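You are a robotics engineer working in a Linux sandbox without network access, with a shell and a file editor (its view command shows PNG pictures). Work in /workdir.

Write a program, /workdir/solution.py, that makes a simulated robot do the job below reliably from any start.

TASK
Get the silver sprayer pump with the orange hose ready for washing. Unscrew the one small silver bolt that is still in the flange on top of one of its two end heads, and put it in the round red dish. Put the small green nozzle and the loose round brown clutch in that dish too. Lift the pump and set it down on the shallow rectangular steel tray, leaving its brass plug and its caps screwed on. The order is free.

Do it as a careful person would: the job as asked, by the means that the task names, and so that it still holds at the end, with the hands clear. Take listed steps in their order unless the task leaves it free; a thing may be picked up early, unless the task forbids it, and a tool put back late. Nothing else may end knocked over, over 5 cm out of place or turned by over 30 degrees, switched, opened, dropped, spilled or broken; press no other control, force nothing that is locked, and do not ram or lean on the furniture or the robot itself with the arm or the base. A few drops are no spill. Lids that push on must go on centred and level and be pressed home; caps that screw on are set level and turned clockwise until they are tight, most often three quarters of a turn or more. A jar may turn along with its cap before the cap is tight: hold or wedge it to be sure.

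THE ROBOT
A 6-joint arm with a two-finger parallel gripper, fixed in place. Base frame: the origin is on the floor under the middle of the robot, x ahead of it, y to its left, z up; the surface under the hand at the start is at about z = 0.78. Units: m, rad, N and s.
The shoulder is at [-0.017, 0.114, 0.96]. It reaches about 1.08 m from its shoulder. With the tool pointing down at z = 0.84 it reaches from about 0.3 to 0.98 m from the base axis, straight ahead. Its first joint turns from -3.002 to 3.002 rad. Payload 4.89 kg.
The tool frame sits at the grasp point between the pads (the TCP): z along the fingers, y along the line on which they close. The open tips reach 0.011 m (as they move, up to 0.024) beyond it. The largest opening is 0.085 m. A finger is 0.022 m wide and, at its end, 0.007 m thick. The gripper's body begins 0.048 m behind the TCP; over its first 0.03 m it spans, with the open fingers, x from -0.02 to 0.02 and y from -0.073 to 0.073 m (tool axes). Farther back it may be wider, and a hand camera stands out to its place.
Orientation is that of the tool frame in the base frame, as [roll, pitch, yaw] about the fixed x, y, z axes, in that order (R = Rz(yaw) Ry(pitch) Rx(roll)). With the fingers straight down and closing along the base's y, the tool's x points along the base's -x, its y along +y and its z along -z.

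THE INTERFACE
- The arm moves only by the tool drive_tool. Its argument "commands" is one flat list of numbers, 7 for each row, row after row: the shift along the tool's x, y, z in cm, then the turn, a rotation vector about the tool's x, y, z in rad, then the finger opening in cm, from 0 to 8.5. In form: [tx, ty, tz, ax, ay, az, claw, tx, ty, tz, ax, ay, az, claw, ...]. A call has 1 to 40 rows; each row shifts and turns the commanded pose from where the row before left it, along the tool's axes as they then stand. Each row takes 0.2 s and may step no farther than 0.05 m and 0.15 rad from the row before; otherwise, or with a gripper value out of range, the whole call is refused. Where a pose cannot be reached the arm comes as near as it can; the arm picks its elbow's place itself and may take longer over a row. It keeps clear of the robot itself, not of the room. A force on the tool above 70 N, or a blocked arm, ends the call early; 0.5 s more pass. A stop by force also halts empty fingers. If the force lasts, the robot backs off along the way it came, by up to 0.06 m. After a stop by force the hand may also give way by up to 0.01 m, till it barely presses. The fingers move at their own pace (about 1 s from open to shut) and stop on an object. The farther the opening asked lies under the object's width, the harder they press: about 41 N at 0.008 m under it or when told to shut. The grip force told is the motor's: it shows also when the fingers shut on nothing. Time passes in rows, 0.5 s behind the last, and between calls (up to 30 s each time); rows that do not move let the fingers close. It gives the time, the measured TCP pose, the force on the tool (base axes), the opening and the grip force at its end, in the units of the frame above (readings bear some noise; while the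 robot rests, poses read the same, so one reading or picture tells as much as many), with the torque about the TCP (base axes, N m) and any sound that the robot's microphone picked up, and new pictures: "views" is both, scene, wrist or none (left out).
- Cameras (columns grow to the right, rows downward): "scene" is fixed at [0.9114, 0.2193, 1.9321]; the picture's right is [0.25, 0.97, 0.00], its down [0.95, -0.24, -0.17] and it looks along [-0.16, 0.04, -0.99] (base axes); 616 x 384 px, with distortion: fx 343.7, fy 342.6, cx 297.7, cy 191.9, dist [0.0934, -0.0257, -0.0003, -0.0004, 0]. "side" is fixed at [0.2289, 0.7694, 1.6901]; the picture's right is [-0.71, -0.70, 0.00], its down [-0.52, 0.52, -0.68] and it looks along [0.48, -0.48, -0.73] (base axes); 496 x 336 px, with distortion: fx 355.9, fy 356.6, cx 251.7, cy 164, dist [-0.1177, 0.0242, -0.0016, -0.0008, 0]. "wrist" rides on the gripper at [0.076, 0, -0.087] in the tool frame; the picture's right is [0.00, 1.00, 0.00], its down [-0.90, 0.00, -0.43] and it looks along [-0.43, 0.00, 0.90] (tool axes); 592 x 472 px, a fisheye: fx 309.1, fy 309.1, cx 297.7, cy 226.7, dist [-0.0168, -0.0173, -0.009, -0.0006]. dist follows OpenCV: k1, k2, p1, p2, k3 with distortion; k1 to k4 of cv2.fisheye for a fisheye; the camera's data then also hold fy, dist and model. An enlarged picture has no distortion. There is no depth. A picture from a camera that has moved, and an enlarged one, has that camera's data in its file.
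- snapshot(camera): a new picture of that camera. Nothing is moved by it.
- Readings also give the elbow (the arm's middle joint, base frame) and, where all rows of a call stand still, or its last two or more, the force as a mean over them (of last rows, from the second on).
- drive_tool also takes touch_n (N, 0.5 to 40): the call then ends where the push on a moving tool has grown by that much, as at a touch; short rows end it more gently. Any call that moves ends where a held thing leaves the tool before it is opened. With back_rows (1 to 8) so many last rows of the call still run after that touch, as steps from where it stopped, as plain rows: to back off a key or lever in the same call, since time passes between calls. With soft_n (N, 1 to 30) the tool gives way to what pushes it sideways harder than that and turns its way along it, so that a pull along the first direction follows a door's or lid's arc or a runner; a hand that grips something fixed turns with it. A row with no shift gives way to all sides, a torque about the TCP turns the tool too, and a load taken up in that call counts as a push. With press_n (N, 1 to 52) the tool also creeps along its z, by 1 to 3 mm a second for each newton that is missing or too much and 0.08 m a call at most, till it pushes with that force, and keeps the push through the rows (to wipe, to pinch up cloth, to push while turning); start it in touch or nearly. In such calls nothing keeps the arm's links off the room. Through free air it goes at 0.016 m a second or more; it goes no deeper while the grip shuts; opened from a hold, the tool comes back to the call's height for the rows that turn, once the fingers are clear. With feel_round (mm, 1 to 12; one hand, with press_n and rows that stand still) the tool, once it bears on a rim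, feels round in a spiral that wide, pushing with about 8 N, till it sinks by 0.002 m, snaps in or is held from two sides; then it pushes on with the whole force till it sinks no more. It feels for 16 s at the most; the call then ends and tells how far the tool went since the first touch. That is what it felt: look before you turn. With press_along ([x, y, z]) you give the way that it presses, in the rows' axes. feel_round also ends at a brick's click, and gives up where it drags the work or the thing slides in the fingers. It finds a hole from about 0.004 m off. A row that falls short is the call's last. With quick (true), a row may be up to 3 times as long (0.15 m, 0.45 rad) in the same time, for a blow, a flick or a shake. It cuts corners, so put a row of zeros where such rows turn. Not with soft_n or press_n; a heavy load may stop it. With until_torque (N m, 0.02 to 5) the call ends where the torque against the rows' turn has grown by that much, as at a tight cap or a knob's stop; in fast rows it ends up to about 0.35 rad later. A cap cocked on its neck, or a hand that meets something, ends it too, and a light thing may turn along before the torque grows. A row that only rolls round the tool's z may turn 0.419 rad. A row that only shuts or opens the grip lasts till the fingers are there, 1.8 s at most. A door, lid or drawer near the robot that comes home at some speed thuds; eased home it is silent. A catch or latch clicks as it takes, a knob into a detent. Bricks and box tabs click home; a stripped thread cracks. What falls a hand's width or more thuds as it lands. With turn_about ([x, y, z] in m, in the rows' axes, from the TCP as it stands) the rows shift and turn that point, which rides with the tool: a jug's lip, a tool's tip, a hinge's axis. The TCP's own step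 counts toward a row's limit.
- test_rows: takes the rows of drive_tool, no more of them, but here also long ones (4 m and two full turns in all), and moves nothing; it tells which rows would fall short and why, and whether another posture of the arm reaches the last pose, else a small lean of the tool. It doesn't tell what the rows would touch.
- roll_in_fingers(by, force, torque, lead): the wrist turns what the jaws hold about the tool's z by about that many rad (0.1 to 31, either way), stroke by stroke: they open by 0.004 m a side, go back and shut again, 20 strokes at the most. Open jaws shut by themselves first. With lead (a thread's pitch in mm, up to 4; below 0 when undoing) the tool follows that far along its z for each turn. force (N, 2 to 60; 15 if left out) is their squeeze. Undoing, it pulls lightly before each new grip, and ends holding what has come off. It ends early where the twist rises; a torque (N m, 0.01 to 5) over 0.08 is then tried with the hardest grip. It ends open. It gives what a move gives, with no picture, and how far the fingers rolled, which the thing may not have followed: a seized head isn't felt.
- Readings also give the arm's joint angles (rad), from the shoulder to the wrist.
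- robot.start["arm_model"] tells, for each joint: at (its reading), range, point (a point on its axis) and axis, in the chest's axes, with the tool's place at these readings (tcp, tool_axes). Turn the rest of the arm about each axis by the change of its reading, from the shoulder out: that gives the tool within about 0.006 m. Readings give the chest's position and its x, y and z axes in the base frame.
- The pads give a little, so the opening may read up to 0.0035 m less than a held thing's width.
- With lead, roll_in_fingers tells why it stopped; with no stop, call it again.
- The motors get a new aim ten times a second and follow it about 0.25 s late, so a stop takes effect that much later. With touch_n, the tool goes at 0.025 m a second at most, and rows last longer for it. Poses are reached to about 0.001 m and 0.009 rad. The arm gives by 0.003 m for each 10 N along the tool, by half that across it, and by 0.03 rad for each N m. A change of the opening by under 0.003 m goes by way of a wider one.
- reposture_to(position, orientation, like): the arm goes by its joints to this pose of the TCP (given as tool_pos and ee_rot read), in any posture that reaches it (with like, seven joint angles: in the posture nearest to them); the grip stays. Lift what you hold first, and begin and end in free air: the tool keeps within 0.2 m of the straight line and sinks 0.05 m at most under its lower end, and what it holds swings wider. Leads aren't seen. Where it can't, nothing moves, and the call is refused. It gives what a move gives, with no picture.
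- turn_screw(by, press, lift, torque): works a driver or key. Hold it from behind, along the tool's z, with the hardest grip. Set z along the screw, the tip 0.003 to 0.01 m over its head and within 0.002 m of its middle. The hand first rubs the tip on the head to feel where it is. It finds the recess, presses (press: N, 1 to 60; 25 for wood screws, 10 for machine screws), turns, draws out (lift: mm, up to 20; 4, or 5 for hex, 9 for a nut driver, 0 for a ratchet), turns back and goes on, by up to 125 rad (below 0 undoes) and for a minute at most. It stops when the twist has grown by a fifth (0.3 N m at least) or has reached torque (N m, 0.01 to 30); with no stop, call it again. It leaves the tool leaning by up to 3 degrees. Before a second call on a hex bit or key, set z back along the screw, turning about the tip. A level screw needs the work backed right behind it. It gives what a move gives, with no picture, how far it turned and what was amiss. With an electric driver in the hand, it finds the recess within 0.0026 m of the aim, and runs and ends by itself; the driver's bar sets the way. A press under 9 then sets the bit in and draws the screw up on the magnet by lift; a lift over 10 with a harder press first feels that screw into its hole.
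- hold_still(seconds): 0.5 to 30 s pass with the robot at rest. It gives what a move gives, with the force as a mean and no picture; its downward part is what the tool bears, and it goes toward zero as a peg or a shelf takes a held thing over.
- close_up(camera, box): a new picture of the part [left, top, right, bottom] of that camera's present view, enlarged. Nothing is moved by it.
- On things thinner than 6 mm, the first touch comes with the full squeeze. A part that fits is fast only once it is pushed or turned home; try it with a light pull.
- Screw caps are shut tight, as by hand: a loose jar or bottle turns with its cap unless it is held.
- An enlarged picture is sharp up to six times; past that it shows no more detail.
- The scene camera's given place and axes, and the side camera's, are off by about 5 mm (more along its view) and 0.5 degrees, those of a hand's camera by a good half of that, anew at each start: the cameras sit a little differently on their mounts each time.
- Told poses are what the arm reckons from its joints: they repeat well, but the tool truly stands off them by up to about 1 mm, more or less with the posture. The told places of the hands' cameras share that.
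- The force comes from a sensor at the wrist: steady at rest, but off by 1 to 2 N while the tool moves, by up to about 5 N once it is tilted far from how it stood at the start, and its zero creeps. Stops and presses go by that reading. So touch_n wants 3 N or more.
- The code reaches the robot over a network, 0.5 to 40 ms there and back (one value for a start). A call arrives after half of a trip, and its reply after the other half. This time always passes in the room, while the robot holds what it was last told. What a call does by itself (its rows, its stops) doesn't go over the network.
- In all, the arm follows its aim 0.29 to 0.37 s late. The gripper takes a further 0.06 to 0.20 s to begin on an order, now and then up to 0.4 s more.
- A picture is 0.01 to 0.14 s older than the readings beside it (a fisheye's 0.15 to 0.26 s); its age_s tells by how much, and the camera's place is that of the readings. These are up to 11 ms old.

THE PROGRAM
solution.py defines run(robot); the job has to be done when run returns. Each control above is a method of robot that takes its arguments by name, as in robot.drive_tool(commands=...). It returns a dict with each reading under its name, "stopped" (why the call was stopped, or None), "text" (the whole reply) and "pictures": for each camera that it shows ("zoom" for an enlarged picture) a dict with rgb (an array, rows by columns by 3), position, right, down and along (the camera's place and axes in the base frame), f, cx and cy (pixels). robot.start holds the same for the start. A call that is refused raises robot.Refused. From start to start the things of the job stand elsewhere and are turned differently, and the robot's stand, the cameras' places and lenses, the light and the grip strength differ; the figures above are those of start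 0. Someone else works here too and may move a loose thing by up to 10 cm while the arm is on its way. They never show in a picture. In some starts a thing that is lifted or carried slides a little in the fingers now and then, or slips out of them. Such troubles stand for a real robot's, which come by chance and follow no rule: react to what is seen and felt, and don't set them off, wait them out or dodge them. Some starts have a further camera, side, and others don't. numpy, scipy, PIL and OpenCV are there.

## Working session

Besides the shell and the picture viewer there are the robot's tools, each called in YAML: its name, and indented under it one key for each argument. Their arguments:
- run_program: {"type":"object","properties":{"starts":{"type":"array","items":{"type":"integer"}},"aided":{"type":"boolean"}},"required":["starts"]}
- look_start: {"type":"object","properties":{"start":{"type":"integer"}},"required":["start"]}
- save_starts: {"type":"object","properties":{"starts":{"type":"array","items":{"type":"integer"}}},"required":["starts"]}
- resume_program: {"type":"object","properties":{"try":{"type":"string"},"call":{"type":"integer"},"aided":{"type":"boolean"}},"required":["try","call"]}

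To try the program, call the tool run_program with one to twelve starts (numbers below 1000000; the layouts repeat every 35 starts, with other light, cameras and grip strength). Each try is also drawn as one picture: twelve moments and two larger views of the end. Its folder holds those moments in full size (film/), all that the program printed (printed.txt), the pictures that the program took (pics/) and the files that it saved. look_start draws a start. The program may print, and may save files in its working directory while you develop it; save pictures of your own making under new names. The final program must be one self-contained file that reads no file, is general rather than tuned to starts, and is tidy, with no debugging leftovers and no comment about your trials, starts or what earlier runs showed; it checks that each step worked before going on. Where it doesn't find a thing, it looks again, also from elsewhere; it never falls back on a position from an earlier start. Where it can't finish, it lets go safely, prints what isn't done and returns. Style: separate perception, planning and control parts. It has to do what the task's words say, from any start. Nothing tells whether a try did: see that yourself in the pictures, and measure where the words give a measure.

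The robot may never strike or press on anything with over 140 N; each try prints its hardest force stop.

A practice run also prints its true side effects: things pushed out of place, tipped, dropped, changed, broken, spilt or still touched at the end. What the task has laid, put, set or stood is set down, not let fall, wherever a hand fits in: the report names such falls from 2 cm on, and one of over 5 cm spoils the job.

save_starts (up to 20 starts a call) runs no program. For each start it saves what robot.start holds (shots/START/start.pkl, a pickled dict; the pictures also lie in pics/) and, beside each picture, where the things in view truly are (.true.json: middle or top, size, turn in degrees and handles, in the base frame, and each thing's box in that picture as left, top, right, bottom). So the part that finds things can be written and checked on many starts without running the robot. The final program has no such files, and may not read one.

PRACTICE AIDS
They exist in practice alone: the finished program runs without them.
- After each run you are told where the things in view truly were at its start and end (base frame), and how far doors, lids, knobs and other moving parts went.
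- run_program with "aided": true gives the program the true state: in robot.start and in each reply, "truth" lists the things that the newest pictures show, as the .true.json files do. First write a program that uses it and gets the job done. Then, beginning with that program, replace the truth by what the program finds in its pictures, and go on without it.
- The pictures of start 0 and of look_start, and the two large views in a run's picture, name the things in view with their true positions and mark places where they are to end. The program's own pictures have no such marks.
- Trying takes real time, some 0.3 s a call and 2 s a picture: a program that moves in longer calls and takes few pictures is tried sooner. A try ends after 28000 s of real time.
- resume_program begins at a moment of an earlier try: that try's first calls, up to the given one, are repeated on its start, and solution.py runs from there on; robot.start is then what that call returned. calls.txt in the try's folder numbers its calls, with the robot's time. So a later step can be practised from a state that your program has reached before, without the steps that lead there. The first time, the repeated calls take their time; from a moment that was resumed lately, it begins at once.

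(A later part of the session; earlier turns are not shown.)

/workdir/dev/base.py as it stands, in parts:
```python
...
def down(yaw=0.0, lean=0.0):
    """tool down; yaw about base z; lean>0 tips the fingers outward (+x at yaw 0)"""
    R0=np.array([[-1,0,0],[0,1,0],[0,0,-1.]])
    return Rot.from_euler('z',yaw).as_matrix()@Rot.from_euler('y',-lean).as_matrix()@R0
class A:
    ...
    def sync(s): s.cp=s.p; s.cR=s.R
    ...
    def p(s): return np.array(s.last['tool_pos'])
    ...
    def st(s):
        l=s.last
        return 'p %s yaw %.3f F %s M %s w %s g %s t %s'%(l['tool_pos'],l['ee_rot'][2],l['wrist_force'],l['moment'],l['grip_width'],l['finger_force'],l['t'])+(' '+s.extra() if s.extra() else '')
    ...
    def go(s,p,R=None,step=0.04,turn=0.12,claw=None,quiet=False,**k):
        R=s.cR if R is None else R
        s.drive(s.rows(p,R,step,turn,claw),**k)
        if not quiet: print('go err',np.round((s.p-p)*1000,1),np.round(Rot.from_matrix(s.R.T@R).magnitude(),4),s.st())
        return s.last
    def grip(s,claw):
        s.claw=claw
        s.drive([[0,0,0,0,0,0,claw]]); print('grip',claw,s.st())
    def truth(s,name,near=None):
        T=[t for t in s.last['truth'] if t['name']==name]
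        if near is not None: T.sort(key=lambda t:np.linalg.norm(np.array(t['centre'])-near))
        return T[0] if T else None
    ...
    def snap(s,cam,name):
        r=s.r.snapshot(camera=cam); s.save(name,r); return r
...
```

run_program:
  starts: [1,3,4,5,6,7,8,9,10,11,12,13]
  aided: true

```text
start 1: the program ran to its end; ended at 3 s after 2 calls; force stops 0; side effects: none; picture: runs/014_start1/film.png
truly, at the start (base frame, m): red tank lid middle [1.081, 0.044, 0.794], turned 96.0 degrees; sprayer pump middle [0.769, 0.475, 0.825], turned -82.0 degrees; steel parts tray middle [0.45, 0.23, 0.791], turned -90.0 degrees; loose clutch middle [0.646, 0.321, 0.785], turned -90.0 degrees; clutch rotor middle [0.425, 0.675, 0.84], turned to -0.0 degrees (shut 0.0, open 360.0); primer bulb middle [0.395, 0.738, 0.873], slid to -0.0 (shut 0.0, open 0.006); stripped engine middle [0.451, 0.697, 0.844], turned -90.0 degrees; choke lever middle [0.437, 0.771, 0.893], turned to 0.0 degrees (shut 0.0, open 60.0); short T-spanner middle [0.544, 0.51, 0.786], turned 18.0 degrees
truly, at the end (base frame, m): red tank lid middle [1.081, 0.044, 0.794], turned 96.0 degrees; sprayer pump middle [0.769, 0.475, 0.825], turned -82.0 degrees; steel parts tray middle [0.45, 0.23, 0.791], turned -90.0 degrees; loose clutch middle [0.646, 0.321, 0.785], turned -90.0 degrees; clutch rotor middle [0.425, 0.675, 0.84], turned to -0.0 degrees (shut 0.0, open 360.0); primer bulb middle [0.395, 0.738, 0.873], slid to -0.0 (shut 0.0, open 0.006); stripped engine middle [0.451, 0.697, 0.844], turned -90.0 degrees; choke lever middle [0.437, 0.771, 0.893], turned to 0.0 degrees (shut 0.0, open 60.0); short T-spanner middle [0.544, 0.51, 0.786], turned 18.0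 degrees
truly, parts that move: clutch rotor turns from 0 (shut) to 360 (open) degrees: -0 at the start, -0 to -0 on the way, -0 at the end; primer bulb slides from 0 (shut) to 6 (open) mm: -0 at the start, -0 to -0 on the way, -0 at the end; choke lever turns from 0 (shut) to 60 (open) degrees: 0 at the start, 0 to 0 on the way, 0 at the end
grip 0 p [0.2432, 0.4402, 1.0969] yaw -3.141 F [-0.2, -0.1, -0.2] M [0.0, -0.03, 0.0] w 0.0 g 33.4 t 1.8
GRIP 34.3

start 3: the program ran to its end; ended at 3 s after 2 calls; force stops 0; side effects: none; picture: runs/014_start3/film.png
truly, at the start (base frame, m): green nozzle middle [0.644, 0.31, 0.784], turned -158.0 degrees; red tank lid middle [1.048, -0.02, 0.794], turned 89.0 degrees; sprayer pump middle [0.77, 0.425, 0.825], turned -82.0 degrees; steel parts tray middle [0.45, 0.18, 0.791], turned -90.0 degrees; loose clutch middle [0.646, 0.27, 0.785], turned -90.0 degrees; short T-spanner middle [0.544, 0.46, 0.786], turned 18.0 degrees
truly, at the end (base frame, m): green nozzle middle [0.644, 0.31, 0.784], turned -158.0 degrees; red tank lid middle [1.048, -0.02, 0.794], turned 89.0 degrees; sprayer pump middle [0.77, 0.425, 0.825], turned -82.0 degrees; steel parts tray middle [0.45, 0.18, 0.791], turned -90.0 degrees; loose clutch middle [0.646, 0.27, 0.785], turned -90.0 degrees; short T-spanner middle [0.544, 0.46, 0.786], turned 18.0 degrees
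grip 0 p [0.3716, 0.2578, 1.1163] yaw 3.140 F [-0.3, -0.5, 0.0] M [0.07, -0.03, 0.0] w 0.0 g 26.1 t 1.8
GRIP 26.2

start 4: the program ran to its end; ended at 3 s after 2 calls; force stops 0; side effects: none; picture: runs/014_start4/film.png
truly, at the start (base frame, m): green nozzle middle [0.644, 0.41, 0.784], turned -158.0 degrees; red tank lid middle [0.966, 0.105, 0.794], turned -95.0 degrees; sprayer pump middle [0.77, 0.525, 0.825], turned -82.0 degrees; steel parts tray middle [0.45, 0.28, 0.791], turned -90.0 degrees; loose clutch middle [0.646, 0.37, 0.785], turned -90.0 degrees; small screwdriver middle [0.595, 0.099, 0.786], turned 162.0 degrees; 4.5 mm T-handle hex key middle [0.666, 0.018, 0.785], turned -80.0 degrees; long T-spanner middle [0.702, 0.036, 0.796], turned 16.0 degrees; blue rag middle [0.72, 0.117, 0.793]; 3 mm T-handle hex key middle [0.714, 0.002, 0.787], turned -117.0 degrees; 4 mm T-handle hex key middle [0.794, 0.041, 0.785], turned -86.0 degrees; steel pin middle [0.8, 0.084, 0.789], turned -172.0 degrees; 3 mm T-handle hex key middle [0.822, 0.02, 0.787], turned -98.0 degrees; green screwdriver middle [0.755, -0.264, 0.941], turned -58.0 degrees; yellow screwdriver middle [0.888, -0.19, 0.943], turned -59.0 degrees; cleaning brush middle [0.806, -0.245, 0.94], turned 122.0 degrees
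truly, at the end (base frame, m): green nozzle middle [0.644, 0.41, 0.784], turned -158.0 degrees; red tank lid middle [0.966, 0.105, 0.794], turned -95.0 degrees; sprayer pump middle [0.77, 0.525, 0.825], turned -82.0 degrees; steel parts tray middle [0.45, 0.28, 0.791], turned -90.0 degrees; loose clutch middle [0.646, 0.37, 0.785], turned -90.0 degrees; small screwdriver middle [0.595, 0.099, 0.786], turned 162.0 degrees; 4.5 mm T-handle hex key middle [0.666, 0.018, 0.785], turned -80.0 degrees; long T-spanner middle [0.702, 0.036, 0.796], turned 16.0 degrees; blue rag middle [0.72, 0.117, 0.793]; 3 mm T-handle hex key middle [0.714, 0.002, 0.787], turned -117.0 degrees; 4 mm T-handle hex key middle [0.794, 0.041, 0.785], turned -86.0 degrees; steel pin middle [0.8, 0.084, 0.789], turned -172.0 degrees; 3 mm T-handle hex key middle [0.822, 0.02, 0.787], turned -98.0 degrees; green screwdriver middle [0.755, -0.264, 0.941], turned -58.0 degrees; yellow screwdriver middle [0.888, -0.19, 0.943], turned -59.0 degrees; cleaning brush middle [0.806, -0.245, 0.94], turned 122.0 degrees
grip 0 p [0.5518, 0.0958, 1.033] yaw -3.141 F [0.1, -0.1, 0.0] M [0.01, -0.01, 0.01] w 0.0 g 29.9 t 1.8
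GRIP 29.5

start 5: the program ran to its end; ended at 3 s after 2 calls; force stops 0; side effects: none; picture: runs/014_start5/film.png
truly, at the start (base frame, m): green nozzle middle [0.644, 0.41, 0.784], turned -158.0 degrees; red tank lid middle [1.038, 0.051, 0.794], turned -71.0 degrees; sprayer pump middle [0.77, 0.525, 0.825], turned -82.0 degrees; steel parts tray middle [0.45, 0.28, 0.791], turned -90.0 degrees; loose clutch middle [0.646, 0.37, 0.785], turned -90.0 degrees; short T-spanner middle [0.544, 0.56, 0.786], turned 18.0 degrees; clutch rotor middle [0.425, 0.725, 0.84], turned to -0.0 degrees (shut 0.0, open 360.0); clutch drum middle [0.693, 0.514, 0.825], turned to 0.0 degrees (shut 0.0, open 360.0); stripped engine middle [0.451, 0.747, 0.844], turned -90.0 degrees; 10 mm spanner middle [0.729, 0.382, 0.783], turned -92.0 degrees; primer bulb middle [0.395, 0.787, 0.873], slid to -0.0 (shut 0.0, open 0.006); grease cup middle [0.775, 0.431, 0.833], turned 98.0 degrees; clutch rotor middle [0.661, 0.685, 0.846], turned to 0.0 degrees (shut 0.0, open 360.0); small screwdriver middle [0.595, 0.099, 0.786], turned 162.0 degrees
truly, at the end (base frame, m): green nozzle middle [0.644, 0.41, 0.784], turned -158.0 degrees; red tank lid middle [1.038, 0.051, 0.794], turned -71.0 degrees; sprayer pump middle [0.77, 0.525, 0.825], turned -82.0 degrees; steel parts tray middle [0.45, 0.28, 0.791], turned -90.0 degrees; loose clutch middle [0.646, 0.37, 0.785], turned -90.0 degrees; short T-spanner middle [0.544, 0.56, 0.786], turned 18.0 degrees; clutch rotor middle [0.425, 0.725, 0.84], turned to -0.0 degrees (shut 0.0, open 360.0); clutch drum middle [0.693, 0.514, 0.825], turned to 0.0 degrees (shut 0.0, open 360.0); stripped engine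 middle [0.451, 0.747, 0.844], turned -90.0 degrees; 10 mm spanner middle [0.729, 0.382, 0.783], turned -92.0 degrees; primer bulb middle [0.395, 0.787, 0.873], slid to -0.0 (shut 0.0, open 0.006); grease cup middle [0.775, 0.431, 0.833], turned 98.0 degrees; clutch rotor middle [0.661, 0.685, 0.846], turned to 0.0 degrees (shut 0.0, open 360.0); small screwdriver middle [0.595, 0.099, 0.786], turned 162.0 degrees
truly, parts that move: clutch rotor turns from 0 (shut) to 360 (open) degrees: -0 at the start, -0 to -0 on the way, -0 at the end; clutch drum turns from 0 (shut) to 360 (open) degrees: 0 at the start, 0 to 0 on the way, 0 at the end; primer bulb slides from 0 (shut) to 6 (open) mm: -0 at the start, -0 to -0 on the way, -0 at the end; clutch rotor turns from 0 (shut) to 360 (open) degrees: 0 at the start, 0 to 0 on the way, 0 at the end
grip 0 p [0.3834, 0.3901, 1.0238] yaw 3.141 F [-0.2, -0.1, 0.3] M [0.02, -0.03, 0.0] w 0.0 g 22.1 t 1.9
GRIP 21.7

start 6: the program ran to its end; ended at 3 s after 2 calls; force stops 0; side effects: none; picture: runs/014_start6/film.png
truly, at the start (base frame, m): green nozzle middle [0.644, 0.41, 0.784], turned -158.0 degrees; red tank lid middle [1.029, 0.078, 0.794], turned -133.0 degrees; sprayer pump middle [0.77, 0.525, 0.825], turned -82.0 degrees; steel parts tray middle [0.45, 0.28, 0.791], turned -90.0 degrees; loose clutch middle [0.646, 0.37, 0.785], turned -90.0 degrees; long T-spanner middle [0.702, 0.036, 0.796], turned 16.0 degrees; small screwdriver middle [0.595, 0.099, 0.786], turned 162.0 degrees; 4.5 mm T-handle hex key middle [0.666, 0.018, 0.785], turned -80.0 degrees; green screwdriver middle [0.755, -0.264, 0.941], turned -58.0 degrees; 3 mm T-handle hex key middle [0.714, 0.002, 0.787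], turned -117.0 degrees; blue rag middle [0.72, 0.117, 0.793]; cleaning brush middle [0.806, -0.245, 0.94], turned 122.0 degrees; 19 mm plug spanner middle [0.834, -0.208, 0.945], turned -59.0 degrees; yellow screwdriver middle [0.888, -0.19, 0.943], turned -59.0 degrees; teal screwdriver middle [0.906, -0.177, 0.943], turned -57.0 degrees; tool tray middle [0.831, -0.235, 0.942], turned -58.0 degrees
truly, at the end (base frame, m): green nozzle middle [0.644, 0.41, 0.784], turned -158.0 degrees; red tank lid middle [1.029, 0.078, 0.794], turned -133.0 degrees; sprayer pump middle [0.77, 0.525, 0.825], turned -82.0 degrees; steel parts tray middle [0.45, 0.28, 0.791], turned -90.0 degrees; loose clutch middle [0.646, 0.37, 0.785], turned -90.0 degrees; long T-spanner middle [0.702, 0.036, 0.796], turned 16.0 degrees; small screwdriver middle [0.595, 0.099, 0.786], turned 162.0 degrees; 4.5 mm T-handle hex key middle [0.666, 0.018, 0.785], turned -80.0 degrees; green screwdriver middle [0.755, -0.264, 0.941], turned -58.0 degrees; 3 mm T-handle hex key middle [0.714, 0.002, 0.787], turned -117.0 degrees; blue rag middle [0.72, 0.117, 0.793]; cleaning brush middle [0.806, -0.245, 0.94], turned 122.0 degrees; 19 mm plug spanner middle [0.834, -0.208, 0.945], turned -59.0 degrees; yellow screwdriver middle [0.888, -0.19, 0.943], turned -59.0 degrees; teal screwdriver middle [0.906, -0.177, 0.943], turned -57.0 degrees; 4 mm T-handle hex key middle [0.794, 0.041, 0.785], turned -86.0 degrees
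grip 0 p [0.5472, 0.0148, 1.1238] yaw 3.142 F [0.6, -0.4, 0.2] M [0.05, 0.08, 0.0] w 0.0 g 20.0 t 1.9
GRIP 20.5

start 7: the program ran to its end; ended at 3 s after 2 calls; force stops 0; side effects: none; picture: runs/014_start7/film.png
truly, at the start (base frame, m): green nozzle middle [0.644, 0.31, 0.784], turned -158.0 degrees; red tank lid middle [0.995, -0.047, 0.794], turned 3.0 degrees; sprayer pump middle [0.77, 0.425, 0.825], turned -82.0 degrees; steel parts tray middle [0.45, 0.18, 0.791], turned -90.0 degrees; loose clutch middle [0.646, 0.27, 0.785], turned -90.0 degrees; small screwdriver middle [0.595, -0.001, 0.786], turned 162.0 degrees; long T-spanner middle [0.702, -0.064, 0.796], turned 16.0 degrees; 4.5 mm T-handle hex key middle [0.666, -0.082, 0.785], turned -80.0 degrees; blue rag middle [0.72, 0.017, 0.793]; 3 mm T-handle hex key middle [0.714, -0.098, 0.787], turned -117.0 degrees; 4 mm T-handle hex key middle [0.794, -0.059, 0.785], turned -86.0 degrees; steel pin middle [0.8, -0.016, 0.789], turned -172.0 degrees; 3 mm T-handle hex key middle [0.822, -0.08, 0.787], turned -98.0 degrees; green screwdriver middle [0.755, -0.364, 0.941], turned -58.0 degrees; yellow screwdriver middle [0.888, -0.29, 0.943], turned -59.0 degrees; teal screwdriver middle [0.906, -0.277, 0.943], turned -57.0 degrees
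truly, at the end (base frame, m): green nozzle middle [0.644, 0.31, 0.784], turned -158.0 degrees; red tank lid middle [0.995, -0.047, 0.794], turned 3.0 degrees; sprayer pump middle [0.77, 0.425, 0.825], turned -82.0 degrees; steel parts tray middle [0.45, 0.18, 0.791], turned -90.0 degrees; loose clutch middle [0.646, 0.27, 0.785], turned -90.0 degrees; small screwdriver middle [0.595, -0.001, 0.786], turned 162.0 degrees; long T-spanner middle [0.702, -0.064, 0.796], turned 16.0 degrees; 4.5 mm T-handle hex key middle [0.666, -0.082, 0.785], turned -80.0 degrees; blue rag middle [0.72, 0.017, 0.793]; 3 mm T-handle hex key middle [0.714, -0.098, 0.787], turned -117.0 degrees; 4 mm T-handle hex key middle [0.794, -0.059, 0.785], turned -86.0 degrees; steel pin middle [0.8, -0.016, 0.789], turned -172.0 degrees; 3 mm T-handle hex key middle [0.822, -0.08, 0.787], turned -98.0 degrees; green screwdriver middle [0.755, -0.364, 0.941], turned -58.0 degrees; yellow screwdriver middle [0.888, -0.29, 0.943], turned -59.0 degrees; teal screwdriver middle [0.906, -0.277, 0.943], turned -57.0 degrees
grip 0 p [0.6056, -0.0123, 1.0768] yaw -3.142 F [0.0, -0.2, -0.4] M [0.04, -0.01, 0.01] w 0.0 g 29.7 t 1.9
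GRIP 30.2

start 8: the program ran to its end; ended at 3 s after 2 calls; force stops 0; side effects: none; picture: runs/014_start8/film.png
truly, at the start (base frame, m): green nozzle middle [0.644, 0.36, 0.784], turned -158.0 degrees; red tank lid middle [0.996, 0.015, 0.794], turned -64.0 degrees; sprayer pump middle [0.77, 0.475, 0.825], turned -82.0 degrees; steel parts tray middle [0.45, 0.23, 0.791], turned -90.0 degrees; loose clutch middle [0.646, 0.32, 0.785], turned -90.0 degrees; small screwdriver middle [0.595, 0.049, 0.786], turned 162.0 degrees; blue rag middle [0.72, 0.067, 0.793]; 4.5 mm T-handle hex key middle [0.666, -0.032, 0.785], turned -80.0 degrees; long T-spanner middle [0.702, -0.014, 0.796], turned 16.0 degrees; 10 mm spanner middle [0.729, 0.332, 0.783], turned -92.0 degrees; 3 mm T-handle hex key middle [0.714, -0.048, 0.787], turned -117.0 degrees; grease cup middle [0.775, 0.381, 0.833], turned 98.0 degrees; 4 mm T-handle hex key middle [0.794, -0.009, 0.785], turned -86.0 degrees; steel pin middle [0.8, 0.034, 0.789], turned -172.0 degrees; clutch drum middle [0.693, 0.464, 0.825], turned to 0.0 degrees (shut 0.0, open 360.0); head bolt middle [0.843, 0.363, 0.853], turned -82.0 degrees
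truly, at the end (base frame, m): green nozzle middle [0.644, 0.36, 0.784], turned -158.0 degrees; red tank lid middle [0.996, 0.015, 0.794], turned -64.0 degrees; sprayer pump middle [0.77, 0.475, 0.825], turned -82.0 degrees; steel parts tray middle [0.45, 0.23, 0.791], turned -90.0 degrees; loose clutch middle [0.646, 0.32, 0.785], turned -90.0 degrees; small screwdriver middle [0.595, 0.049, 0.786], turned 162.0 degrees; blue rag middle [0.72, 0.067, 0.793]; 4.5 mm T-handle hex key middle [0.666, -0.032, 0.785], turned -80.0 degrees; long T-spanner middle [0.702, -0.014, 0.796], turned 16.0 degrees; 10 mm spanner middle [0.729, 0.332, 0.783], turned -92.0 degrees; 3 mm T-handle hex key middle [0.714, -0.048, 0.787], turned -117.0 degrees; grease cup middle [0.775, 0.381, 0.833], turned 98.0 degrees; 4 mm T-handle hex key middle [0.794, -0.009, 0.785], turned -86.0 degrees; steel pin middle [0.8, 0.034, 0.789], turned -172.0 degrees; clutch drum middle [0.693, 0.464, 0.825], turned to 0.0 degrees (shut 0.0, open 360.0); head bolt middle [0.843, 0.363, 0.853], turned -82.0 degrees
truly, parts that move: clutch drum turns from 0 (shut) to 360 (open) degrees: 0 at the start, 0 to 0 on the way, 0 at the end
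grip 0 p [0.5339, 0.1697, 1.0248] yaw 3.140 F [-0.2, 0.3, -0.1] M [-0.04, -0.03, 0.0] w 0.0 g 33.9 t 1.9
GRIP 33.4

start 9: the program ran to its end; ended at 3 s after 2 calls; force stops 0; side effects: none; picture: runs/014_start9/film.png
truly, at the start (base frame, m): green nozzle middle [0.644, 0.36, 0.784], turned -158.0 degrees; red tank lid middle [1.044, 0.045, 0.794], turned 83.0 degrees; sprayer pump middle [0.77, 0.475, 0.825], turned -82.0 degrees; steel parts tray middle [0.45, 0.23, 0.791], turned -90.0 degrees; loose clutch middle [0.646, 0.32, 0.785], turned -90.0 degrees; small screwdriver middle [0.595, 0.049, 0.786], turned 162.0 degrees; blue rag middle [0.72, 0.067, 0.793]; 4.5 mm T-handle hex key middle [0.666, -0.032, 0.785], turned -80.0 degrees; long T-spanner middle [0.702, -0.014, 0.796], turned 16.0 degrees; 10 mm spanner middle [0.729, 0.332, 0.783], turned -92.0 degrees; 3 mm T-handle hex key middle [0.714, -0.048, 0.787], turned -117.0 degrees; grease cup middle [0.775, 0.381, 0.833], turned 98.0 degrees; 4 mm T-handle hex key middle [0.794, -0.009, 0.785], turned -86.0 degrees; steel pin middle [0.8, 0.034, 0.789], turned -172.0 degrees; clutch drum middle [0.693, 0.464, 0.825], turned to 0.0 degrees (shut 0.0, open 360.0); 3 mm T-handle hex key middle [0.822, -0.03, 0.787], turned -98.0 degrees
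truly, at the end (base frame, m): green nozzle middle [0.644, 0.36, 0.784], turned -158.0 degrees; red tank lid middle [1.044, 0.045, 0.794], turned 83.0 degrees; sprayer pump middle [0.77, 0.475, 0.825], turned -82.0 degrees; steel parts tray middle [0.45, 0.23, 0.791], turned -90.0 degrees; loose clutch middle [0.646, 0.32, 0.785], turned -90.0 degrees; small screwdriver middle [0.595, 0.049, 0.786], turned 162.0 degrees; blue rag middle [0.72, 0.067, 0.793]; 4.5 mm T-handle hex key middle [0.666, -0.032, 0.785], turned -80.0 degrees; long T-spanner middle [0.702, -0.014, 0.796], turned 16.0 degrees; 10 mm spanner middle [0.729, 0.332, 0.783], turned -92.0 degrees; 3 mm T-handle hex key middle [0.714, -0.048, 0.787], turned -117.0 degrees; grease cup middle [0.775, 0.381, 0.833], turned 98.0 degrees; 4 mm T-handle hex key middle [0.794, -0.009, 0.785], turned -86.0 degrees; steel pin middle [0.8, 0.034, 0.789], turned -172.0 degrees; clutch drum middle [0.693, 0.464, 0.825], turned to 0.0 degrees (shut 0.0, open 360.0); 3 mm T-handle hex key middle [0.822, -0.03, 0.787], turned -98.0 degrees
truly, parts that move: clutch drum turns from 0 (shut) to 360 (open) degrees: 0 at the start, 0 to 0 on the way, 0 at the end
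grip 0 p [0.5332, 0.1721, 1.055] yaw 3.140 F [0.3, 0.3, 0.0] M [-0.05, 0.04, 0.0] w 0.0 g 16.2 t 1.9
GRIP 16.3

start 10: the program ran to its end; ended at 4 s after 2 calls; force stops 0; side effects: none; picture: runs/014_start10/film.png
truly, at the start (base frame, m): green nozzle middle [0.644, 0.36, 0.784], turned -158.0 degrees; red tank lid middle [0.993, 0.024, 0.794], turned -35.0 degrees; sprayer pump middle [0.769, 0.475, 0.825], turned -82.0 degrees; steel parts tray middle [0.45, 0.23, 0.791], turned -90.0 degrees; loose clutch middle [0.646, 0.321, 0.785], turned -90.0 degrees; long T-spanner middle [0.702, -0.014, 0.796], turned 16.0 degrees; small screwdriver middle [0.595, 0.049, 0.786], turned 162.0 degrees; 4.5 mm T-handle hex key middle [0.666, -0.032, 0.785], turned -80.0 degrees; green screwdriver middle [0.755, -0.314, 0.941], turned -58.0 degrees; 3 mm T-handle hex key middle [0.714, -0.048, 0.787], turned -117.0 degrees; cleaning brush middle [0.806, -0.294, 0.94], turned 122.0 degrees; blue rag middle [0.72, 0.067, 0.793]; 19 mm plug spanner middle [0.834, -0.258, 0.945], turned -59.0 degrees; 24 mm spanner middle [0.48, -0.372, 0.787], turned -88.0 degrees; yellow screwdriver middle [0.888, -0.24, 0.943], turned -59.0 degrees; tool tray middle [0.831, -0.285, 0.942], turned -58.0 degrees
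truly, at the end (base frame, m): green nozzle middle [0.644, 0.36, 0.784], turned -158.0 degrees; red tank lid middle [0.993, 0.024, 0.794], turned -35.0 degrees; sprayer pump middle [0.769, 0.475, 0.825], turned -82.0 degrees; steel parts tray middle [0.45, 0.23, 0.791], turned -90.0 degrees; loose clutch middle [0.646, 0.321, 0.785], turned -90.0 degrees; long T-spanner middle [0.702, -0.014, 0.796], turned 16.0 degrees; small screwdriver middle [0.595, 0.049, 0.786], turned 162.0 degrees; 4.5 mm T-handle hex key middle [0.666, -0.032, 0.785], turned -80.0 degrees; green screwdriver middle [0.755, -0.314, 0.941], turned -58.0 degrees; 3 mm T-handle hex key middle [0.714, -0.048, 0.787], turned -117.0 degrees; cleaning brush middle [0.806, -0.294, 0.94], turned 122.0 degrees; blue rag middle [0.72, 0.067, 0.793]; 19 mm plug spanner middle [0.834, -0.258, 0.945], turned -59.0 degrees; 24 mm spanner middle [0.48, -0.372, 0.787], turned -88.0 degrees; yellow screwdriver middle [0.888, -0.24, 0.943], turned -59.0 degrees; tool tray middle [0.831, -0.285, 0.942], turned -58.0 degrees
grip 0 p [0.5032, -0.0892, 1.06] yaw 3.141 F [-0.3, -0.2, 0.0] M [0.03, -0.03, 0.0] w 0.0 g 22.6 t 2.3
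GRIP 22.2

start 11: the program ran to its end; ended at 3 s after 2 calls; force stops 0; side effects: none; picture: runs/014_start11/film.png
truly, at the start (base frame, m): green nozzle middle [0.644, 0.36, 0.784], turned -158.0 degrees; red tank lid middle [1.012, 0.019, 0.794], turned 22.0 degrees; sprayer pump middle [0.77, 0.475, 0.825], turned -82.0 degrees; steel parts tray middle [0.45, 0.23, 0.791], turned -90.0 degrees; loose clutch middle [0.646, 0.32, 0.785], turned -90.0 degrees; clutch rotor middle [0.425, 0.675, 0.84], turned to -0.0 degrees (shut 0.0, open 360.0); short T-spanner middle [0.544, 0.51, 0.786], turned 18.0 degrees; stripped engine middle [0.451, 0.697, 0.844], turned -90.0 degrees; primer bulb middle [0.395, 0.737, 0.873], slid to -0.0 (shut 0.0, open 0.006); choke lever middle [0.437, 0.771, 0.893], turned to 0.0 degrees (shut 0.0, open 60.0)
truly, at the end (base frame, m): green nozzle middle [0.644, 0.36, 0.784], turned -158.0 degrees; red tank lid middle [1.012, 0.019, 0.794], turned 22.0 degrees; sprayer pump middle [0.77, 0.475, 0.825], turned -82.0 degrees; steel parts tray middle [0.45, 0.23, 0.791], turned -90.0 degrees; loose clutch middle [0.646, 0.32, 0.785], turned -90.0 degrees; clutch rotor middle [0.425, 0.675, 0.84], turned to -0.0 degrees (shut 0.0, open 360.0); short T-spanner middle [0.544, 0.51, 0.786], turned 18.0 degrees; stripped engine middle [0.451, 0.697, 0.844], turned -90.0 degrees; primer bulb middle [0.395, 0.737, 0.873], slid to -0.0 (shut 0.0, open 0.006); choke lever middle [0.437, 0.771, 0.893], turned to 0.0 degrees (shut 0.0, open 60.0)
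truly, parts that move: clutch rotor turns from 0 (shut) to 360 (open) degrees: -0 at the start, -0 to -0 on the way, -0 at the end; primer bulb slides from 0 (shut) to 6 (open) mm: -0 at the start, -0 to -0 on the way, -0 at the end; choke lever turns from 0 (shut) to 60 (open) degrees: 0 at the start, 0 to 0 on the way, 0 at the end
grip 0 p [0.3093, 0.4056, 1.116] yaw -3.141 F [0.0, -0.1, 0.5] M [0.02, -0.01, 0.0] w 0.0 g 27.9 t 1.9
GRIP 27.8

start 12: the program ran to its end; ended at 3 s after 2 calls; force stops 0; side effects: none; picture: runs/014_start12/film.png
truly, at the start (base frame, m): green nozzle middle [0.644, 0.36, 0.784], turned -158.0 degrees; red tank lid middle [0.957, 0.03, 0.794], turned 0.0 degrees; sprayer pump middle [0.77, 0.475, 0.825], turned -82.0 degrees; steel parts tray middle [0.45, 0.23, 0.791], turned -90.0 degrees; loose clutch middle [0.646, 0.32, 0.785], turned -90.0 degrees; small screwdriver middle [0.595, 0.049, 0.786], turned 162.0 degrees; 4.5 mm T-handle hex key middle [0.666, -0.032, 0.785], turned -80.0 degrees; long T-spanner middle [0.702, -0.014, 0.796], turned 16.0 degrees; blue rag middle [0.72, 0.067, 0.793]; 3 mm T-handle hex key middle [0.714, -0.048, 0.787], turned -117.0 degrees; 4 mm T-handle hex key middle [0.794, -0.009, 0.785], turned -86.0 degrees; steel pin middle [0.8, 0.034, 0.789], turned -172.0 degrees; 3 mm T-handle hex key middle [0.822, -0.03, 0.787], turned -98.0 degrees; green screwdriver middle [0.755, -0.314, 0.941], turned -58.0 degrees; yellow screwdriver middle [0.888, -0.24, 0.943], turned -59.0 degrees; teal screwdriver middle [0.906, -0.227, 0.943], turned -57.0 degrees
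truly, at the end (base frame, m): green nozzle middle [0.644, 0.36, 0.784], turned -158.0 degrees; red tank lid middle [0.957, 0.03, 0.794], turned 0.0 degrees; sprayer pump middle [0.77, 0.475, 0.825], turned -82.0 degrees; steel parts tray middle [0.45, 0.23, 0.791], turned -90.0 degrees; loose clutch middle [0.646, 0.32, 0.785], turned -90.0 degrees; small screwdriver middle [0.595, 0.049, 0.786], turned 162.0 degrees; 4.5 mm T-handle hex key middle [0.666, -0.032, 0.785], turned -80.0 degrees; long T-spanner middle [0.702, -0.014, 0.796], turned 16.0 degrees; blue rag middle [0.72, 0.067, 0.793]; 3 mm T-handle hex key middle [0.714, -0.048, 0.787], turned -117.0 degrees; 4 mm T-handle hex key middle [0.794, -0.009, 0.785], turned -86.0 degrees; steel pin middle [0.8, 0.034, 0.789], turned -172.0 degrees; 3 mm T-handle hex key middle [0.822, -0.03, 0.787], turned -98.0 degrees; green screwdriver middle [0.755, -0.314, 0.941], turned -58.0 degrees; yellow screwdriver middle [0.888, -0.24, 0.943], turned -59.0 degrees; teal screwdriver middle [0.906, -0.227, 0.943], turned -57.0 degrees
grip 0 p [0.5871, 0.0661, 1.1102] yaw -3.141 F [-0.1, 0.1, 0.0] M [-0.02, -0.01, 0.0] w 0.0 g 19.2 t 1.9
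GRIP 19.6

start 13: the program ran to its end; ended at 3 s after 2 calls; force stops 0; side effects: none; picture: runs/014_start13/film.png
truly, at the start (base frame, m): green nozzle middle [0.644, 0.31, 0.784], turned -158.0 degrees; red tank lid middle [0.993, -0.018, 0.794], turned 167.0 degrees; sprayer pump middle [0.77, 0.425, 0.825], turned -82.0 degrees; steel parts tray middle [0.45, 0.18, 0.791], turned -90.0 degrees; loose clutch middle [0.646, 0.27, 0.785], turned -90.0 degrees; short T-spanner middle [0.544, 0.46, 0.786], turned 18.0 degrees; stripped engine middle [0.451, 0.647, 0.844], turned -90.0 degrees; clutch rotor middle [0.425, 0.625, 0.84], turned to -0.0 degrees (shut 0.0, open 360.0); clutch drum middle [0.693, 0.414, 0.825], turned to 0.0 degrees (shut 0.0, open 360.0); clutch rotor middle [0.661, 0.585, 0.846], turned to 0.0 degrees (shut 0.0, open 360.0); primer bulb middle [0.395, 0.687, 0.873], slid to -0.0 (shut 0.0, open 0.006); black-hooded engine middle [0.679, 0.636, 0.87], turned -90.0 degrees; choke lever middle [0.437, 0.721, 0.893], turned to 0.0 degrees (shut 0.0, open 60.0); grease cup middle [0.749, 0.517, 0.833], turned 98.0 degrees; grease cup middle [0.775, 0.331, 0.833], turned 98.0 degrees; valve cover middle [0.693, 0.543, 0.787], turned -70.0 degrees
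truly, at the end (base frame, m): green nozzle middle [0.644, 0.31, 0.784], turned -158.0 degrees; red tank lid middle [0.993, -0.018, 0.794], turned 167.0 degrees; sprayer pump middle [0.77, 0.425, 0.825], turned -82.0 degrees; steel parts tray middle [0.45, 0.18, 0.791], turned -90.0 degrees; loose clutch middle [0.646, 0.27, 0.785], turned -90.0 degrees; short T-spanner middle [0.544, 0.46, 0.786], turned 18.0 degrees; stripped engine middle [0.451, 0.647, 0.844], turned -90.0 degrees; clutch rotor middle [0.425, 0.625, 0.84], turned to -0.0 degrees (shut 0.0, open 360.0); clutch drum middle [0.693, 0.414, 0.825], turned to 0.0 degrees (shut 0.0, open 360.0); clutch rotor middle [0.661, 0.585, 0.846], turned to 0.0 degrees (shut 0.0, open 360.0); primer bulb middle [0.395, 0.687, 0.873], slid to -0.0 (shut 0.0, open 0.006); black-hooded engine middle [0.679, 0.636, 0.87], turned -90.0 degrees; choke lever middle [0.437, 0.721, 0.893], turned to 0.0 degrees (shut 0.0, open 60.0); grease cup middle [0.749, 0.517, 0.833], turned 98.0 degrees; grease cup middle [0.775, 0.331, 0.833], turned 98.0 degrees; valve cover middle [0.693, 0.543, 0.787], turned -70.0 degrees
truly, parts that move: clutch rotor turns from 0 (shut) to 360 (open) degrees: -0 at the start, -0 to -0 on the way, -0 at the end; clutch drum turns from 0 (shut) to 360 (open) degrees: 0 at the start, 0 to 0 on the way, 0 at the end; clutch rotor turns from 0 (shut) to 360 (open) degrees: 0 at the start, 0 to 0 on the way, 0 at the end; primer bulb slides from 0 (shut) to 6 (open) mm: -0 at the start, -0 to -0 on the way, -0 at the end; choke lever turns from 0 (shut) to 60 (open) degrees: 0 at the start, 0 to 0 on the way, 0 at the end
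grip 0 p [0.4774, 0.4002, 1.0965] yaw -3.142 F [0.0, -0.1, -0.1] M [0.01, 0.0, 0.0] w 0.0 g 19.1 t 1.9
GRIP 19.2
```

```bash
cd /workdir; cat > dev/e11.py <<'EOF'
Z=np.array([0,0,1.])
def run(robot):
    a=A(robot)
    pc=np.array(a.truth('sprayer pump')['centre'])
    O=np.array([0.805,0.5305+round((pc[1]-0.525)/0.05)*0.05,0]);u=np.array([0.990,0.139,0]);v=np.array([-0.139,0.990,0])
    B=O+u*0.0215-v*0.1216
    def tr():
        b=a.truth('head bolt',B+Z*0.85);p=a.truth('sprayer pump')
        return 'bolt %s %s %s pump %s %s %s'%(b['centre'],b['yaw'],b['tilt'],p['centre'],p['yaw'],p['tilt'])
    def look(n):
        r=a.snap('wrist','s'); a.last=dict(a.last,truth=r['truth'])
        print('  ',tr())
    off=0.003
    def pose(th,z):
        R=down(0.14+th); return B+Z*z-R[:,0]*off,R
    h=np.pi/6
    a.go(*pose(-h,0.95),claw=1.7,quiet=True)
    a.go(*pose(-h,0.90),quiet=True); look(0)
    z=0.8812
    a.go(*pose(-h,z),step=0.003,quiet=True)
    def call(rows,**k):
        a.last=robot.drive_tool(commands=[float(x) for r in rows for x in r],turn_about=[off,0,0],**k)
        if a.last['stopped']: print(a.last['stopped'])
    S=lambda c,n=1:[[0,0,0,0,0,0,c]]*n
    T=lambda c,s:[[0,0,0,0,0,s*np.pi/9,c]]*3
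    pull=0.15
    for i in range(4):
        rows=[]
        if i: rows+=[[0,0,pull-0.1/6,0,0,0,0]]+S(0)+S(1.6)+T(1.6,1)+S(1.6)
        rows+=S(0)+T(0,-1)+[[0,0,-pull,0,0,0,0]]+S(0,4)
        call(rows)
        print(i,a.st()[:125],tr())
    call(S(1.6)); a.sync()
    a.go(a.cp+Z*0.06,quiet=True)
    G=O-u*0.023; R=down(0.14)
    def hold():
        a.last=robot.hold_still(seconds=1.0); print('hold',a.st(),tr())
    a.go(G+Z*0.93,R,claw=8.5,quiet=True)
    a.go(G+Z*0.88,R,quiet=True)
    a.go(G+Z*0.85,R,step=0.002,touch_n=4)
    a.go(a.cp+Z*0.0045,R,quiet=True); look(1)
    a.grip(0); hold()
    a.go(a.cp+Z*0.012,R,step=0.002,quiet=True); hold()
    a.go(a.cp+Z*0.03,R,step=0.005,quiet=True); hold()
    a.last=robot.hold_still(seconds=10.0);hold()
EOF
cat dev/base.py dev/e11.py > solution.py
```

```text
(no output)
```

run_program:
  starts: [9]
  aided: true

```text
start 9: the program crashed; ended at 33 s after 15 calls; force stops 0; side effects: none; picture: runs/015_start9/film.png
truly, at the start (base frame, m): green nozzle middle [0.644, 0.36, 0.784], turned -158.0 degrees; red tank lid middle [1.044, 0.045, 0.794], turned 83.0 degrees; sprayer pump middle [0.77, 0.475, 0.825], turned -82.0 degrees; steel parts tray middle [0.45, 0.23, 0.791], turned -90.0 degrees; loose clutch middle [0.646, 0.32, 0.785], turned -90.0 degrees; small screwdriver middle [0.595, 0.049, 0.786], turned 162.0 degrees; blue rag middle [0.72, 0.067, 0.793]; 4.5 mm T-handle hex key middle [0.666, -0.032, 0.785], turned -80.0 degrees; long T-spanner middle [0.702, -0.014, 0.796], turned 16.0 degrees; 10 mm spanner middle [0.729, 0.332, 0.783], turned -92.0 degrees; 3 mm T-handle hex key middle [0.714, -0.048, 0.787], turned -117.0 degrees; grease cup middle [0.775, 0.381, 0.833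], turned 98.0 degrees; 4 mm T-handle hex key middle [0.794, -0.009, 0.785], turned -86.0 degrees; steel pin middle [0.8, 0.034, 0.789], turned -172.0 degrees; clutch drum middle [0.693, 0.464, 0.825], turned to 0.0 degrees (shut 0.0, open 360.0); 3 mm T-handle hex key middle [0.822, -0.03, 0.787], turned -98.0 degrees
truly, at the end (base frame, m): green nozzle middle [0.644, 0.36, 0.784], turned -158.0 degrees; red tank lid middle [1.044, 0.045, 0.794], turned 83.0 degrees; sprayer pump middle [0.77, 0.475, 0.825], turned -82.0 degrees; steel parts tray middle [0.45, 0.23, 0.791], turned -90.0 degrees; loose clutch middle [0.646, 0.32, 0.785], turned -90.0 degrees; drain plug middle [0.822, 0.483, 0.865], turned -82.0 degrees; oil cap middle [0.856, 0.488, 0.829], turned -82.0 degrees; chain sprocket middle [0.81, 0.518, 0.782], turned -90.0 degrees; clutch drum middle [0.693, 0.464, 0.825], turned to -0.0 degrees (shut 0.0, open 360.0); grease cup middle [0.749, 0.567, 0.833], turned 98.0 degrees; grease cup middle [0.775, 0.381, 0.833], turned 98.0 degrees; air filter cover middle [0.811, 0.578, 0.791], turned -100.0 degrees; valve cover middle [0.693, 0.593, 0.787], turned -70.0 degrees; 10 mm spanner middle [0.729, 0.332, 0.783], turned -92.0 degrees; clutch rotor middle [0.661, 0.635, 0.846], turned to 0.0 degrees (shut 0.0, open 360.0); narrow timber block middle [0.745, 0.694, 0.792], turned -90.0 degrees
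truly, parts that move: clutch drum turns from 0 (shut) to 360 (open) degrees: 0 at the start, 0 to 0 on the way, -0 at the end; primer bulb slides from 0 (shut) to 6 (open) mm: -0 at the start, -0 to -0 on the way, -0 at the end; choke lever turns from 0 (shut) to 60 (open) degrees: 0 at the start, 0 to 0 on the way, 0 at the end; starter handle slides from 0 (shut) to 450 (open) mm: -0 at the start, -0 to -0 on the way, -0 at the end; clutch rotor turns from 0 (shut) to 360 (open) degrees: 0 at the start, 0 to 0 on the way, 0 at the end
   bolt [0.843, 0.363, 0.853] -82.0 0 pump [0.77, 0.475, 0.825] -82.0 0
0 p [0.8456, 0.3649, 0.8811] yaw -2.477 F [-0.2, -2.0, -2.7] M [-0.07, -0.04, -0.02] w 0.01 g 19.9 t 8.6 bolt [0.843, 0.363, 0.853] -82.0 0 pump [0.77, 0.475, 0.825] -82.0 0
1 p [0.8457, 0.365, 0.8815] yaw -2.479 F [1.4, -2.1, -2.4] M [0.01, 0.09, -0.01] w 0.01 g 19.7 t 13.4 bolt [0.843, 0.363, 0.853] -82.0 0 pump [0.77, 0.475, 0.825] -82.0 0
2 p [0.846, 0.3649, 0.8821] yaw -2.484 F [0.4, -0.8, -3.0] M [-0.06, 0.09, -0.02] w 0.01 g 19.6 t 18.4 bolt [0.843, 0.363, 0.853] -82.0 0 pump [0.77, 0.475, 0.825] -82.0 0
3 p [0.8461, 0.3649, 0.882] yaw -2.478 F [0.2, -1.9, -2.9] M [-0.02, 0.04, -0.02] w 0.01 g 19.5 t 23.2 bolt [0.843, 0.363, 0.853] -82.0 0 pump [0.77, 0.475, 0.825] -82.0 0
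STOP stopped in row 15: the force on the tool changed by as much as was asked; the commanded pose now lies on the row's line, as far along as the tool got
go err [-0.4 -0.6  5.9] 0.0017 p [0.7818, 0.4767, 0.8559] yaw -3.000 F [-0.1, 0.0, 0.2] M [-0.01, 0.08, 0.01] w 0.0852 g 0.2 t 31.7 stopped in row 15: the force on the tool changed by as much as was asked; the commanded pose now lies on the row's line, as far along as the tool got
Traceback (most recent call last):
  File "solution.py", line 117, in run
    a.go(a.cp+Z*0.0045,R,quiet=True); look(1)
                                      ~~~~^^^
  File "solution.py", line 88, in look
    print('  ',tr())
               ~~^^
  File "solution.py", line 85, in tr
    return 'bolt %s %s %s pump %s %s %s'%(b['centre'],b['yaw'],b['tilt'],p['centre'],p['yaw'],p['tilt'])
                                          ~^^^^^^^^^^
TypeError: 'NoneType' object is not subscriptable
```

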